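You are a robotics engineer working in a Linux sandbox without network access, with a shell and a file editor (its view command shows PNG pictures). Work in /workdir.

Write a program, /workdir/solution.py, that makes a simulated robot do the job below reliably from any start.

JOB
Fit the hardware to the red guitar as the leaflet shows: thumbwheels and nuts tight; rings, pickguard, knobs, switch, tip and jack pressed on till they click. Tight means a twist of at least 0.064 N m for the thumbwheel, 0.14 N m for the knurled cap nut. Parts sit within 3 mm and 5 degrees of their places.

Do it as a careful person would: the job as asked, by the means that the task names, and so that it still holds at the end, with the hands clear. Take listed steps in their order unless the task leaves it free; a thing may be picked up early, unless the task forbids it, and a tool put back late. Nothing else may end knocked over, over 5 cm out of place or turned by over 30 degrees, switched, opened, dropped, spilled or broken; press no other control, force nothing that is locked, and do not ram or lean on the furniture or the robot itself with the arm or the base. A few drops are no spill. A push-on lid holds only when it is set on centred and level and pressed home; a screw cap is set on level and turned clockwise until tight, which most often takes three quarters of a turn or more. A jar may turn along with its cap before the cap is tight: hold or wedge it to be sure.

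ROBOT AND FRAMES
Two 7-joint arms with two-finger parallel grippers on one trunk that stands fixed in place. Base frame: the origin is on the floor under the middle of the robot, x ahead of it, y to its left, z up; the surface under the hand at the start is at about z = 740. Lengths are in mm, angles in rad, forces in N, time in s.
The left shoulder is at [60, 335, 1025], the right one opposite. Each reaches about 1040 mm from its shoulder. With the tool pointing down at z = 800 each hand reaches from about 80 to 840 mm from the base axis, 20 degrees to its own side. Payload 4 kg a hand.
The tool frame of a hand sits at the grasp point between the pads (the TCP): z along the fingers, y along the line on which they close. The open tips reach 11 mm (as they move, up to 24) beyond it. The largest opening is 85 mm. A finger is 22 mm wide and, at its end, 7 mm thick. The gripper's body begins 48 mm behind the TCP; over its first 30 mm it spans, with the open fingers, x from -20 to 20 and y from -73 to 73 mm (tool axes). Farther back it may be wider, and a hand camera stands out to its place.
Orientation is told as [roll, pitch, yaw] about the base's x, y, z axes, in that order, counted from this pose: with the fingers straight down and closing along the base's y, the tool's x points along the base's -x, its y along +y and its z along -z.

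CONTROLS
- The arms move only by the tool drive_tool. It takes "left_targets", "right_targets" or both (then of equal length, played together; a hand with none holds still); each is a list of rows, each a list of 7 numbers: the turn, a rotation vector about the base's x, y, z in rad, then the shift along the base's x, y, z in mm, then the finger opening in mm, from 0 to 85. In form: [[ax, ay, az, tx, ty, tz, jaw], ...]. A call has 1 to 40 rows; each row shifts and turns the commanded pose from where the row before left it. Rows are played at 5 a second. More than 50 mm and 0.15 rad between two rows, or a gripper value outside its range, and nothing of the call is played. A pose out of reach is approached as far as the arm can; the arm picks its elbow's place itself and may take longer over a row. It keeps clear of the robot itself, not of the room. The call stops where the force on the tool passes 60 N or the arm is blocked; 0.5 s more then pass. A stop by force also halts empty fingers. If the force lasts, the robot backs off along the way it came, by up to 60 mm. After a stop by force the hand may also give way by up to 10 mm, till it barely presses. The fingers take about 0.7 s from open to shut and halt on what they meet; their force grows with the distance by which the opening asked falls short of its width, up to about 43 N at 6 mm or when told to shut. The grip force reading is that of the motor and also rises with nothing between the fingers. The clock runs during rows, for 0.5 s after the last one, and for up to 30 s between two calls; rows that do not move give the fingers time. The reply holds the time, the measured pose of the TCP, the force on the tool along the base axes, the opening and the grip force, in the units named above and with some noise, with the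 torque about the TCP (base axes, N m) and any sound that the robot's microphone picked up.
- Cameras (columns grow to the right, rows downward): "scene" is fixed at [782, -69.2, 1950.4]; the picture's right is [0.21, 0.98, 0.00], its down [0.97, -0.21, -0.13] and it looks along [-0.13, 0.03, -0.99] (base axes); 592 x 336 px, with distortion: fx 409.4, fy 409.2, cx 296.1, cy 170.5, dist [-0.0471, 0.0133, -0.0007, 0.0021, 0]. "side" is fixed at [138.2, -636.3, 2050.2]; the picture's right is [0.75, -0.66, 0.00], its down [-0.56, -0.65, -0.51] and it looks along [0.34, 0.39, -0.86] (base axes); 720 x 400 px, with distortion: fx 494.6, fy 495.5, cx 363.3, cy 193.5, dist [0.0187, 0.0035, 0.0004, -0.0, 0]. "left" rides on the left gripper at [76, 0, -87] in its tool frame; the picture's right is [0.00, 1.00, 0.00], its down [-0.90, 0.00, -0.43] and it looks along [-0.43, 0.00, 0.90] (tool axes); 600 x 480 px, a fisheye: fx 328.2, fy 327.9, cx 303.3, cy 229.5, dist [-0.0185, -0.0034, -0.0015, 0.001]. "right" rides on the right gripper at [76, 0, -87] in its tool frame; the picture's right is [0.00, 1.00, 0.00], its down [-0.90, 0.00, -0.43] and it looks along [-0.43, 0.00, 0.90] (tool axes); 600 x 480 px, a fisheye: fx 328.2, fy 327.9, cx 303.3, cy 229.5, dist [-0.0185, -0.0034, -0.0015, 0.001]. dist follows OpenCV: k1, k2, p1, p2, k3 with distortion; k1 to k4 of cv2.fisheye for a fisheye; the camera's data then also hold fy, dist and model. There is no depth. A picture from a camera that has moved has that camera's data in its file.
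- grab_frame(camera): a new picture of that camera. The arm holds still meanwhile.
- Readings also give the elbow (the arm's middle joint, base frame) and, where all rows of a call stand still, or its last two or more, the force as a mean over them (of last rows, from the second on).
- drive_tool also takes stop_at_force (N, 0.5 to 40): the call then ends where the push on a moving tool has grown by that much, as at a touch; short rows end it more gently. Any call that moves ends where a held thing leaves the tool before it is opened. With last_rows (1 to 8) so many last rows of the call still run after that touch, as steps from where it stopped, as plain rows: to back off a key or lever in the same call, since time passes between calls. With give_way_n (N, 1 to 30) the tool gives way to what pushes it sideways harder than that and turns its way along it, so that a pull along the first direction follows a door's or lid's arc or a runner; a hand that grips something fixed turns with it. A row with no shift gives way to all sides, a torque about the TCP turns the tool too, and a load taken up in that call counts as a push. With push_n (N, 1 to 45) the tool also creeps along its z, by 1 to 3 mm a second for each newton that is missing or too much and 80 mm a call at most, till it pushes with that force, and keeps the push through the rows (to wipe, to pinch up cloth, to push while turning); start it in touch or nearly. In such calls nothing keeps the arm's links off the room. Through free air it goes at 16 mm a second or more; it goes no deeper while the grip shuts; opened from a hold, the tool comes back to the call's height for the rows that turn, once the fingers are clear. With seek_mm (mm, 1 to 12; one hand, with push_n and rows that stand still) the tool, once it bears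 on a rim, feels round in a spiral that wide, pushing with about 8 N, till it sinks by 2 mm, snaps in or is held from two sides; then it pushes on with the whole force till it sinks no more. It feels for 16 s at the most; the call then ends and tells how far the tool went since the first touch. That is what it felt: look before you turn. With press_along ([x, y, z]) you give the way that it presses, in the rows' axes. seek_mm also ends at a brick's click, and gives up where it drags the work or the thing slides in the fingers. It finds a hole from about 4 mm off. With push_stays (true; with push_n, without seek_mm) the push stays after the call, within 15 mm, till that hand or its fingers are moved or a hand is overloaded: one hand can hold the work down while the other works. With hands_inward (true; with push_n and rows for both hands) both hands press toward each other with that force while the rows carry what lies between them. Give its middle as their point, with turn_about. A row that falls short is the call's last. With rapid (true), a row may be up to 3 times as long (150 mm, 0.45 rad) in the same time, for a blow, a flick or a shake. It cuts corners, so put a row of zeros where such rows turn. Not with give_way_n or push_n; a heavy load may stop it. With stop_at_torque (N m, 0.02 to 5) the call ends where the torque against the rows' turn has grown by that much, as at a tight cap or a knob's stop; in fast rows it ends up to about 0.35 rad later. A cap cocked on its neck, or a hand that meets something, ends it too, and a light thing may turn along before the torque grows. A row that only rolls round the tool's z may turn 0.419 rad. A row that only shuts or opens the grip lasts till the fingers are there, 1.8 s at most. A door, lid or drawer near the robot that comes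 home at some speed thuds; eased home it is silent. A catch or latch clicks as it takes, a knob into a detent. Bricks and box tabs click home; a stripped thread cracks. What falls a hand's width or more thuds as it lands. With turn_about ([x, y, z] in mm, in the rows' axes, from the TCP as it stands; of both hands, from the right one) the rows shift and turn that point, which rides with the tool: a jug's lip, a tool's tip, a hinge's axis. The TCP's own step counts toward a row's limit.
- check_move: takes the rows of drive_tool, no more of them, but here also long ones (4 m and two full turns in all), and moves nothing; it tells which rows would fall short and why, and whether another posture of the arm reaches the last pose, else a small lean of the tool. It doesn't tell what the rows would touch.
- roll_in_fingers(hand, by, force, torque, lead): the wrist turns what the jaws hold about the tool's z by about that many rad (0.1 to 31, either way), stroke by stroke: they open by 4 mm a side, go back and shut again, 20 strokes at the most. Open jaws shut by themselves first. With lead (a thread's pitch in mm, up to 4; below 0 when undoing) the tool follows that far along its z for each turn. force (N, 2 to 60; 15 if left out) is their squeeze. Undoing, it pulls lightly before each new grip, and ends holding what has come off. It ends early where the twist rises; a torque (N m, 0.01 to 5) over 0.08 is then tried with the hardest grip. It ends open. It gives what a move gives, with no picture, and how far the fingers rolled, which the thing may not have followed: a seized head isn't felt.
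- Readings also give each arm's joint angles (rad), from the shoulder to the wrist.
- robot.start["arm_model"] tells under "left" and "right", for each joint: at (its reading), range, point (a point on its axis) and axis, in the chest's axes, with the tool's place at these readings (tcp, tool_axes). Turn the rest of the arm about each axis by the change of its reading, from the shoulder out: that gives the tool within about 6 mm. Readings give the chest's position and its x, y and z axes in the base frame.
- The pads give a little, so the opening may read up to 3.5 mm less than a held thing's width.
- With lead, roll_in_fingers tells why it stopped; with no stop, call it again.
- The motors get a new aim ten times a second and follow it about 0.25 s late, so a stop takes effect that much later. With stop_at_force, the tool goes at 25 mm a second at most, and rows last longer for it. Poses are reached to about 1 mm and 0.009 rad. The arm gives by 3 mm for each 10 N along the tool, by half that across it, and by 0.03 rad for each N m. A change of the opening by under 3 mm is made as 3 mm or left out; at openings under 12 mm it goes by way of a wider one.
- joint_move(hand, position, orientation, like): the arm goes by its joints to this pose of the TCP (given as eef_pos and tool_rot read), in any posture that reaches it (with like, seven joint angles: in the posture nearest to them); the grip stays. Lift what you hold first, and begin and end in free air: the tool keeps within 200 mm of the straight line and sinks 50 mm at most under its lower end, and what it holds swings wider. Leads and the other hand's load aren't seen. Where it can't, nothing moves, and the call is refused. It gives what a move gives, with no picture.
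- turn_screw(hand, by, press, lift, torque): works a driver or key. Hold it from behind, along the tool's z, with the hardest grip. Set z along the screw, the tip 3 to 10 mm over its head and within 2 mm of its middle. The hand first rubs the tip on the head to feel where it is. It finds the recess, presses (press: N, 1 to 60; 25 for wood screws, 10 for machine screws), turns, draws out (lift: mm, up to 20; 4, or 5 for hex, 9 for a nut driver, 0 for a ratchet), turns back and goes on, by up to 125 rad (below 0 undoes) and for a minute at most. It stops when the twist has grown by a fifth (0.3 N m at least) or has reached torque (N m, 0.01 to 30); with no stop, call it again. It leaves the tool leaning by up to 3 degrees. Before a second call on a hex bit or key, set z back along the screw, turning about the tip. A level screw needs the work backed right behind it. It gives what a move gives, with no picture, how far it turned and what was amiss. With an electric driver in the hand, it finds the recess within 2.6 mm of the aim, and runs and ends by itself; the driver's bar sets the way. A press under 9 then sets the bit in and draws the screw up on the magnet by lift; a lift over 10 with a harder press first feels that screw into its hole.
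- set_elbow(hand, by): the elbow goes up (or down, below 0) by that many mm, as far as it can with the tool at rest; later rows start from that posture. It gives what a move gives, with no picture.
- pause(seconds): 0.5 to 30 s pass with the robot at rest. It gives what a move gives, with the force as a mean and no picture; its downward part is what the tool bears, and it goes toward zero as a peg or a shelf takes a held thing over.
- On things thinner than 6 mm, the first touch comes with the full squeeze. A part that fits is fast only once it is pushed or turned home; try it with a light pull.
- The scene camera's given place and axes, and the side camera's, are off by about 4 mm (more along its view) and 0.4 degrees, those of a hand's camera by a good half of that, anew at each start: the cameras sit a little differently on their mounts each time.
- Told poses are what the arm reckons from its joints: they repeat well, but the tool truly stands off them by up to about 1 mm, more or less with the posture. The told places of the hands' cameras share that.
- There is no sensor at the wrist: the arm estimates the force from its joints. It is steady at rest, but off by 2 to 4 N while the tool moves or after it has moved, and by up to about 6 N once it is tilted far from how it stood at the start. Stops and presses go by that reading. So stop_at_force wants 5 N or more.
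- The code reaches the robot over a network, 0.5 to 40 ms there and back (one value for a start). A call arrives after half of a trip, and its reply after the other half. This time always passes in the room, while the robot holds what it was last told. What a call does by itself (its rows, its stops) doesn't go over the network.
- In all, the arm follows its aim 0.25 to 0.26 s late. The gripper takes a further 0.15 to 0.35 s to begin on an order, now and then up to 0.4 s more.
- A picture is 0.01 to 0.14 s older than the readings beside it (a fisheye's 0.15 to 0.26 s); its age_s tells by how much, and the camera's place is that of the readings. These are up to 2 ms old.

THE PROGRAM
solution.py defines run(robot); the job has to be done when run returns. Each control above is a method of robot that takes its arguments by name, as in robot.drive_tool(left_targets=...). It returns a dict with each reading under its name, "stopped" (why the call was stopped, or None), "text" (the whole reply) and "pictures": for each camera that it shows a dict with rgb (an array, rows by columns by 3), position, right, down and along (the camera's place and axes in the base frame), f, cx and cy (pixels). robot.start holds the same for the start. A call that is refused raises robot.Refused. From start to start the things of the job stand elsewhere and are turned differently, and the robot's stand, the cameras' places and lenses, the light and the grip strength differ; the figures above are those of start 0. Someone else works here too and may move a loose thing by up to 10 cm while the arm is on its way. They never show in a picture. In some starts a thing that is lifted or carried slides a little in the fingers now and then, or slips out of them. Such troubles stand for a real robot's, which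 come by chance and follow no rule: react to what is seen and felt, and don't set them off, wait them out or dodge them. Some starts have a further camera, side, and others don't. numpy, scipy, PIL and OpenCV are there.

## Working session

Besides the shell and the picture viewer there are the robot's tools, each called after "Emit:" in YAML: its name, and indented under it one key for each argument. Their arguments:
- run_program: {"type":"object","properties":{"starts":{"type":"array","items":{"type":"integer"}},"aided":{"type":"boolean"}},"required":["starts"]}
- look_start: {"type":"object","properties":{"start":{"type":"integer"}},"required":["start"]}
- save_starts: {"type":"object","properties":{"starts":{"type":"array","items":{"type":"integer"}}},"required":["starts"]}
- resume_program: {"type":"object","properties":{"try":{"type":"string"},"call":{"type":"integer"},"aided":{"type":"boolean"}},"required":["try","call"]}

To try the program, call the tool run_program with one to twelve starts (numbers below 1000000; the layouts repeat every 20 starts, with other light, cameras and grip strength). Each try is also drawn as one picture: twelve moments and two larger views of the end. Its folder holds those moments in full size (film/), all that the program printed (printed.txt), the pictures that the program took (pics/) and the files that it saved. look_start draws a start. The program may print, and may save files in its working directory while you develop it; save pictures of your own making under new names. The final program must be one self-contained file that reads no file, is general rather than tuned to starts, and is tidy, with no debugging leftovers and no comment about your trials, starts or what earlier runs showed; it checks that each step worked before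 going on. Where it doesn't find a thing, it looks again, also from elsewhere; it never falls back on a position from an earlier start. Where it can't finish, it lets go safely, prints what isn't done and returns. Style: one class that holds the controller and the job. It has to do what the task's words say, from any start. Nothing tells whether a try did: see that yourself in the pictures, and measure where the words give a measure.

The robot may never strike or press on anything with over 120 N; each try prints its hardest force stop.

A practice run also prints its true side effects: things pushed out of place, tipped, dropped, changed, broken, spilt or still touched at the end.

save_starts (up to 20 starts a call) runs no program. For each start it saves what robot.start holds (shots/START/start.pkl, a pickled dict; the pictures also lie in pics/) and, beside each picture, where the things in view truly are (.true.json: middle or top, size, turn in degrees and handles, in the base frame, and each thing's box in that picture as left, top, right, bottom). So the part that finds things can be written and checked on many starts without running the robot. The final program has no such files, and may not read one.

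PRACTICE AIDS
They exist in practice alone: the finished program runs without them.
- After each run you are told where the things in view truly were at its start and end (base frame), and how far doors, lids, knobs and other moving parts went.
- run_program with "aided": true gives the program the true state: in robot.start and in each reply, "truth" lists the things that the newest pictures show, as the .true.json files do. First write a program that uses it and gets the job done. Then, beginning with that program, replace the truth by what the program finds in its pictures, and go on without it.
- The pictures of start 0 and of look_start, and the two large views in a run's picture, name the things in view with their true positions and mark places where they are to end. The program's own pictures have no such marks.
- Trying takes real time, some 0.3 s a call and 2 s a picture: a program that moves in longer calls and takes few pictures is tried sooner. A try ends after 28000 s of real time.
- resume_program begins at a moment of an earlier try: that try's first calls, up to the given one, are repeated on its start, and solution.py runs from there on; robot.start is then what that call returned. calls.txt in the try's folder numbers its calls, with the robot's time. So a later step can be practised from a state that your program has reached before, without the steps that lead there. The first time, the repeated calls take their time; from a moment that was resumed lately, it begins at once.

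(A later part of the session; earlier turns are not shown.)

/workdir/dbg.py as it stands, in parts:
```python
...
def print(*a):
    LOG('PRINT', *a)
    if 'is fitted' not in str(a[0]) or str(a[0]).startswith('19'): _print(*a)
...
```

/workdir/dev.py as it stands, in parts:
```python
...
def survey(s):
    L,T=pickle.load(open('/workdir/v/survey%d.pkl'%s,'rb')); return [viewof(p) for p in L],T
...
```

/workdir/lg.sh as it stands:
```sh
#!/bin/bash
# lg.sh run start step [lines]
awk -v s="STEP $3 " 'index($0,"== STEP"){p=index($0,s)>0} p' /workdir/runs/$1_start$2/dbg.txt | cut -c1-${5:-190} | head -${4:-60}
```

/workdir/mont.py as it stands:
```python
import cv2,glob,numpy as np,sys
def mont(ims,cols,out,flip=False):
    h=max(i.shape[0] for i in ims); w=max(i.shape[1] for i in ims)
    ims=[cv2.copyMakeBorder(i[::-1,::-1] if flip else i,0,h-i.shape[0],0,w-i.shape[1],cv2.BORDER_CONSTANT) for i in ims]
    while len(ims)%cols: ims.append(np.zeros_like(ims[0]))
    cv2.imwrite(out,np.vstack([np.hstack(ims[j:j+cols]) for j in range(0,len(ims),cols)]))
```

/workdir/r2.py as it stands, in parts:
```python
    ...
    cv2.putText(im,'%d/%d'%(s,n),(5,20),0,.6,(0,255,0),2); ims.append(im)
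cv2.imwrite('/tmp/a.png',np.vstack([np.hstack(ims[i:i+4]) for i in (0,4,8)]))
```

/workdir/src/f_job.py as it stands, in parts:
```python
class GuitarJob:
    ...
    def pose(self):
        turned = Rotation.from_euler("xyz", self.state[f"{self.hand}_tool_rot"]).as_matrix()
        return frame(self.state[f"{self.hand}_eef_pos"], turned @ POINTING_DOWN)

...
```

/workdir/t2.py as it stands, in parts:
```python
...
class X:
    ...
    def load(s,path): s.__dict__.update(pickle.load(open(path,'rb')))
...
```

```bash
cd /workdir && ./lg.sh 022 27 12 45; echo; ./lg.sh 022 23 7 14;  grep -n "PRINT The" runs/022_start*/dbg.txt | grep -v "switch tip: it has slid" | cut -c10-150
```

```text
474 1334 == STEP 12 pickguard cpu 36.22
482 1343  inspect pickguard [871.1 427.0 748.0] y120 t2 s0.32 -> pickguard [870.5 426.9 745.8] y120 t0 s0.43 [7.1 9.7 6.5 2.6 10.1] ['pickg t1 y-59 0.15']
482 1343  pick left pitch -45.00 cost 1.83 open 69.68 to [695.3 454.7 748.0]
490 1355 PRINT The pickguard: the fingers did not close on it
499 1367  inspect pickguard [870.5 426.9 745.8] y120 t0 s0.43 -> pickguard [870.9 426.9 745.8] y121 t0 s0.47 [7.9 9.8 6.2 2.6 -1.7] ['pickg t1 y-58 0.16']
499 1367  pick left pitch 37.50 cost 1.75 open 69.68 to [679.2 456.2 748.0]
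507 1381 PRINT The pickguard: the fingers did not close on it
516 1393  inspect pickguard [870.9 426.9 745.8] y121 t0 s0.47 -> pickguard [871.3 426.8 745.8] y121 t0 s0.44 [7.8 9.8 6.0 2.4 -1.8] ['pickg t2 y-58 0.16']
516 1393  pick left pitch -45.00 cost 1.80 open 69.68 to [695.3 454.7 748.0]
524 1404 PRINT The pickguard: the fingers did not close on it
533 1418  inspect pickguard [871.3 426.8 745.8] y121 t0 s0.44 -> pickguard [871.5 427.2 745.8] y123 t0 s0.49 [7.8 9.8 6.4 3.0 -8.6] ['pickg t1 y-57 0.16']
533 1418  pick left pitch -30.00 cost 1.86 open 76.28 to [677.3 455.2 748.0]
541 1431 PRINT The pickguard: the fingers did not close on it
550 1442  inspect pickguard [871.5 427.2 745.8] y123 t0 s0.49 -> pickguard [875.4 423.4 745.8] y134 t0 s0.47 [8.0 9.8 6.0 2.9 5.3] ['pickg t0 y-46 0.15']
550 1442  pick left pitch -37.50 cost 1.75 open 57.60 to [697.3 455.2 748.0]
557 1452    width 50.00 held [-9.6 7.8 22.9]
562 1458    load slid 0.74 0.81 [-0.4 0.1 -0.6] [0.0 0.4 -0.2]
566 1465    set down pickguard [694.1 462.1 753.8] y-150 t0 s2.00
572 1476  inspect pickguard [694.1 462.1 753.8] y-150 t0 s2.00 -> pickguard [694.3 462.6 753.8] y-150 t0 s0.76 [7.9 9.7 6.4 8.8 3.4] ['pickg t0 y30 0.16']
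572 1476  pick left pitch -0.00 cost 0.22 open 63.60 to seat
578 1486    width 50.00 held [-0.0 7.8 27.1]
583 1491    load slid 0.58 0.78 [-0.1 0.1 -0.5] [-0.3 -0.2 -0.1]
583 1491    guitar 0.51 [0.8 -0.7 0.6]
585 1492    load slid 0.52 0.78 [-0.2 0.1 -0.5] [-0.2 -0.2 -0.1]
585 1492    guitar 0.51 [-0.2 0.1 0.0]
588 1497    push 6  [-72.5 -77.2 1.6] [1.0, 5.0, 5.5]
589 1499    push 14  [-72.4 -77.0 1.4] [-1.3, 5.9, 13.1]
590 1501    push 20  [-72.4 -76.9 1.3] [-3.6, 6.6, 20.0]
591 1501    heard snap
591 1503    push 26  [-72.6 -77.3 0.2] [-5.6, 7.7, 25.4]
596 1510    guitar 0.57 [-0.2 -0.0 -0.0]
596 1510    confirm 0.86 [-0.3 -0.3 0.6] 0.00
596 1510 PRINT 12 of 19: the pickguard is fitted

304 1002 == STEP 7 covered pickup cpu 29.24
310 1018  inspect covered pickup [741.2 524.6 759.2] y99 t17 s0.59 -> covered pickup [741.2 525.1 760.1] y99 t17 s0.40 [4.6 7.6 8.3 8.1 2.0] ['cover t164 y97 0.19']
310 1018  pick left pitch -7.50 cost 1.21 open 60.61 to [705.2 446.4 748.0]
318 1031 PRINT The covered pickup: the fingers did not close on it
325 1042  inspect covered pickup [741.2 525.1 760.1] y99 t17 s0.40 -> covered pickup [741.5 527.2 755.1] y98 t0 s0.14 [5.1 7.4 8.2 8.2 -74.3] ['cover t109 y95 0.11']
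325 1042  pick left pitch -0.00 cost 0.42 open 51.60 to seat
331 1052    width 38.10 held [0.3 -0.0 44.0]
336 1058    load slid 0.25 0.66 [-0.0 -0.0 0.3] [-0.0 0.0 0.0]
336 1058    guitar 0.61 [-0.2 0.0 0.0]
338 1060    load slid 0.27 0.69 [-0.0 0.0 0.3] [-0.0 -0.0 0.1]
338 1060    guitar 0.62 [-0.2 0.3 0.1]
341 1066    push 6  [-89.3 0.3 -17.3] [-2.9, 0.0, 5.9]
346 1072    guitar 0.62 [0.1 -0.2 0.0]
346 1072    confirm 0.73 [-0.5 0.3 -0.1] 0.01
start21/dbg.txt:41:86 257 PRINT The thumbwheel: it is no longer where it was seen
start22/dbg.txt:75:170 475 PRINT The tailpiece bar: it is no longer where it was seen
start22/dbg.txt:97:236 574 PRINT The cap nut: it slipped out of the fingers
start23/dbg.txt:84:178 455 PRINT The cap nut: it slipped out of the fingers
start23/dbg.txt:135:318 1031 PRINT The covered pickup: the fingers did not close on it
start24/dbg.txt:288:637 1552 PRINT The jack: it slipped out of the fingers
start27/dbg.txt:176:411 1233 PRINT The pickup ring: it slipped out of the fingers
start27/dbg.txt:211:490 1355 PRINT The pickguard: the fingers did not close on it
start27/dbg.txt:214:507 1381 PRINT The pickguard: the fingers did not close on it
start27/dbg.txt:217:524 1404 PRINT The pickguard: the fingers did not close on it
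start27/dbg.txt:220:541 1431 PRINT The pickguard: the fingers did not close on it
start29/dbg.txt:293:650 1584 PRINT The switch: it slipped out of the fingers
start34/dbg.txt:197:418 1200 PRINT The pickguard: it is no longer where it was seen
```

```bash
cd /workdir && ls shots/0 shots/0/pics; python - <<'E'
import json,glob
f=sorted(glob.glob('shots/3/pics/*.true.json'))[0]
T=json.load(open(f)); print(f,type(T))
for t in (T if isinstance(T,list) else T.get('things',T)): print(str(t)[:260])
E
grep -h "  guitar [0-9]" runs/022_start*/dbg.txt | awk '{print $4}' | sort -n | awk '{a[NR]=$0} END{for(i=1;i<=12;i++) printf "%s ",a[i]; print "...",a[int(NR/10)],a[int(NR/2)],a[NR]}'; grep -h "confirm" runs/022_start*/dbg.txt | awk '{print $4}' | sort -n | head -12 | tr '\n' ' '
```

```text
shots/0:
pics
start.pkl

shots/0/pics:
000_left.json
000_left.png
000_left.true.json
000_right.json
000_right.png
000_right.true.json
000_scene.json
000_scene.png
000_scene.true.json
000_side.json
000_side.png
000_side.true.json
shots/3/pics/000_left.true.json <class 'dict'>
{'name': 'painted guitar', 'centre': [635.0, 40.0, 773.0], 'size': [415.0, 320.0, 67.0], 'yaw': -87.0, 'tilt': 0, 'foot_top_z': [740.0, 807.0], 'box': [38, 169, 266, 354]}
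{'name': 'covered pickup', 'centre': [741.0, 525.0, 759.0], 'size': [38.0, 70.0, 30.0], 'yaw': -81.0, 'tilt': 17, 'foot_top_z': [740.0, 779.0], 'box': [405, 298, 425, 339]}
{'name': 'twin-coil pickup', 'centre': [551.0, 410.0, 763.0], 'size': [38.0, 70.0, 30.0], 'yaw': -11.0, 'tilt': 0, 'foot_top_z': [748.0, 778.0], 'box': [340, 200, 396, 240]}
{'name': 'slim pickup', 'centre': [507.0, 552.0, 755.0], 'size': [18.0, 70.0, 30.0], 'yaw': 54.0, 'tilt': 0, 'foot_top_z': [740.0, 770.0], 'box': [438, 167, 482, 215]}
{'name': 'control plate', 'centre': [650.0, 313.0, 764.0], 'size': [150.0, 32.0, 33.0], 'yaw': -178.0, 'tilt': 0, 'foot_top_z': [748.0, 781.0], 'box': [287, 235, 312, 317]}
{'name': 'saddle bridge', 'centre': [651.0, -423.0, 747.0], 'size': [14.0, 90.0, 14.0], 'yaw': 89.0, 'tilt': 0, 'foot_top_z': [740.0, 753.0], 'box': [-13, 242, 4, 277]}
{'name': 'tailpiece bar', 'centre': [711.0, -225.0, 756.0], 'size': [19.0, 106.0, 17.0], 'yaw': -90.0, 'tilt': 0, 'foot_top_z': [748.0, 765.0], 'box': [37, 267, 62, 312]}
{'name': 'pickup ring', 'centre': [609.0, 534.0, 749.0], 'size': [47.0, 90.0, 8.0], 'yaw': 143.0, 'tilt': 6, 'foot_top_z': [740.0, 758.0], 'box': [409, 224, 462, 274]}
{'name': 'pickup ring', 'centre': [637.0, 384.0, 752.0], 'size': [47.0, 90.0, 8.0], 'yaw': -87.0, 'tilt': 0, 'foot_top_z': [748.0, 756.0], 'box': [329, 241, 361, 293]}
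{'name': 'control knob', 'centre': [639.0, -285.0, 756.0], 'size': [22.0, 22.0, 17.0], 'yaw': -90.0, 'tilt': 0, 'foot_top_z': [748.0, 765.0], 'box': [16, 253, 27, 267]}
{'name': 'control knob', 'centre': [553.0, -344.0, 756.0], 'size': [22.0, 22.0, 17.0], 'yaw': -88.0, 'tilt': 0, 'foot_top_z': [748.0, 765.0], 'box': [-9, 218, 1, 230]}
{'name': 'control knob', 'centre': [524.0, -302.0, 756.0], 'size': [22.0, 22.0, 17.0], 'yaw': 178.0, 'tilt': 0, 'foot_top_z': [748.0, 765.0], 'box': [-4, 204, 7, 218]}
{'name': 'pickguard', 'centre': [807.0, 384.0, 750.0], 'size': [115.0, 50.0, 12.0], 'yaw': -169.0, 'tilt': 12, 'foot_top_z': [733.0, 766.0], 'box': [321, 325, 355, 364]}
{'name': 'thumbwheel', 'centre': [557.0, -438.0, 744.0], 'size': [18.0, 18.0, 8.0], 'yaw': 20.0, 'tilt': 0, 'foot_top_z': [740.0, 748.0], 'box': [-22, 219, -16, 228]}
{'name': 'knurled cap nut', 'centre': [771.0, -317.0, 755.0], 'size': [21.0, 21.0, 14.0], 'yaw': 38.0, 'tilt': 0, 'foot_top_z': [748.0, 762.0], 'box': [30, 301, 40, 313]}
{'name': 'thumbwheel', 'centre': [512.0, -264.0, 752.0], 'size': [18.0, 18.0, 8.0], 'yaw': -25.0, 'tilt': 0, 'foot_top_z': [748.0, 756.0], 'box': [7, 199, 14, 209]}
0.42 0.43 0.45 0.45 0.46 0.47 0.47 0.47 0.47 0.48 0.48 0.48 ... 0.52 0.60 0.88
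0.44 0.45 0.46 0.46 0.46 0.47 0.47 0.47 0.47 0.48 0.48 0.48 
```

```bash
cd /workdir && cat > r6.py <<'E'
from dev import *
ims=[]
for s in range(20,40):
    V,T=survey(s)
    # view with most leaflet: the mid views
    v=V[1] if V[1].pose[0,3]>V[0].pose[0,3] else V[0]
    c=[x for x in V if x.tag=='mid']
    v=max(c,key=lambda x:x.pose[0,3]-0.01*abs(x.pose[1,3]))
    im=v.image[:,:,::-1].clip(0,255).astype(np.uint8)[:240,100:500].copy()
    cv2.putText(im,str(s),(5,20),0,.6,(0,0,255),2); ims.append(im)
cv2.imwrite('/tmp/a.png',np.vstack([np.hstack(ims[i:i+4]) for i in range(0,20,4)]))
E
python r6.py
```

```text
(no output)
```

View /tmp/a.png

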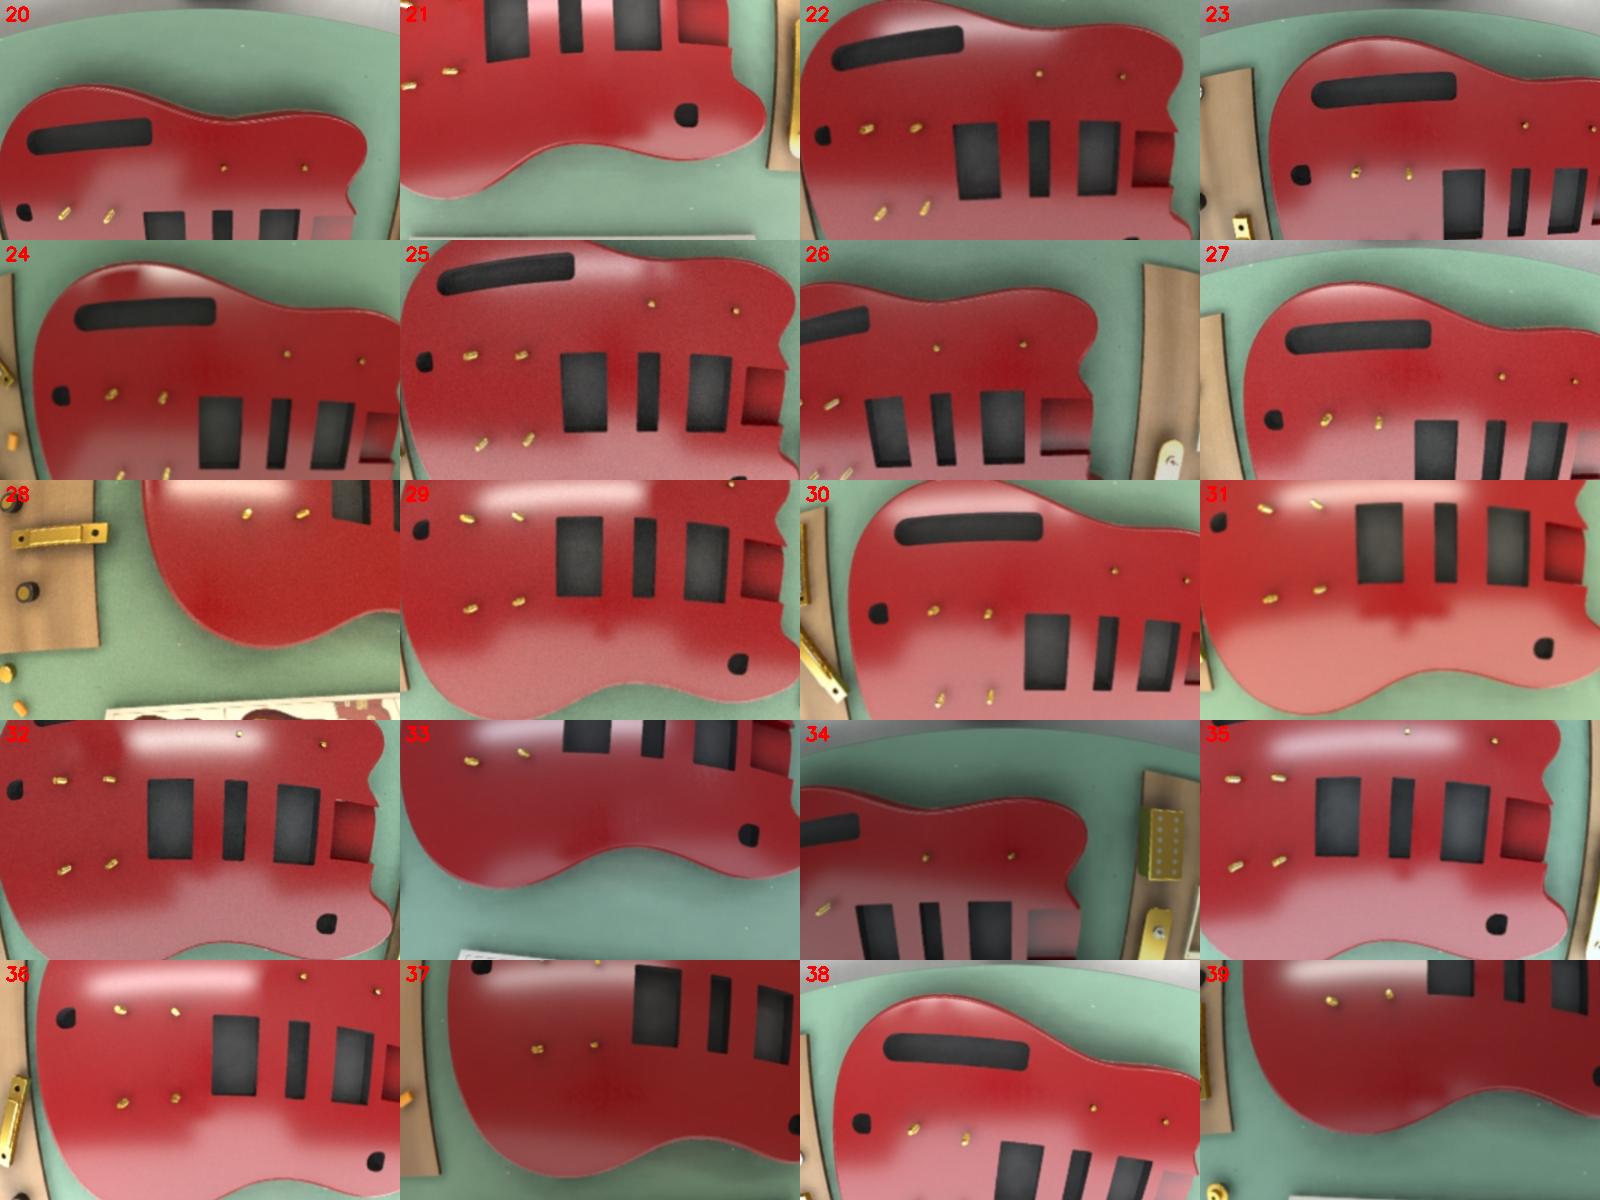

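```bash
cd /workdir && cat > r6.py <<'E'
from dev import *
ims=[]
for s in range(20):
    im=cv2.imread('shots/%d/pics/000_scene.png'%s)
    hsv=cv2.cvtColor(im,cv2.COLOR_BGR2HSV)
    im=cv2.resize(im[110:336,170:430],None,fx=1.5,fy=1.5,interpolation=cv2.INTER_CUBIC)
    cv2.putText(im,str(s),(5,20),0,.6,(0,0,255),2); ims.append(im)
cv2.imwrite('/tmp/b.png',np.vstack([np.hstack(ims[i:i+5]) for i in range(0,20,5)]))
ims=[]
for s in range(20,40):
    V,T=survey(s)
    c=[x for x in V if x.tag=='mid']
    v=max(c,key=lambda x:x.pose[0,3]-0.01*abs(x.pose[1,3]))
    im=v.image[:,:,::-1].clip(0,255).astype(np.uint8)[200:440,100:500][::-1,::-1].copy()
    cv2.putText(im,str(s),(5,20),0,.6,(0,0,255),2); ims.append(im)
cv2.imwrite('/tmp/a.png',np.vstack([np.hstack(ims[i:i+4]) for i in range(0,20,4)]))
E
python r6.py
```

```text
(no output)
```

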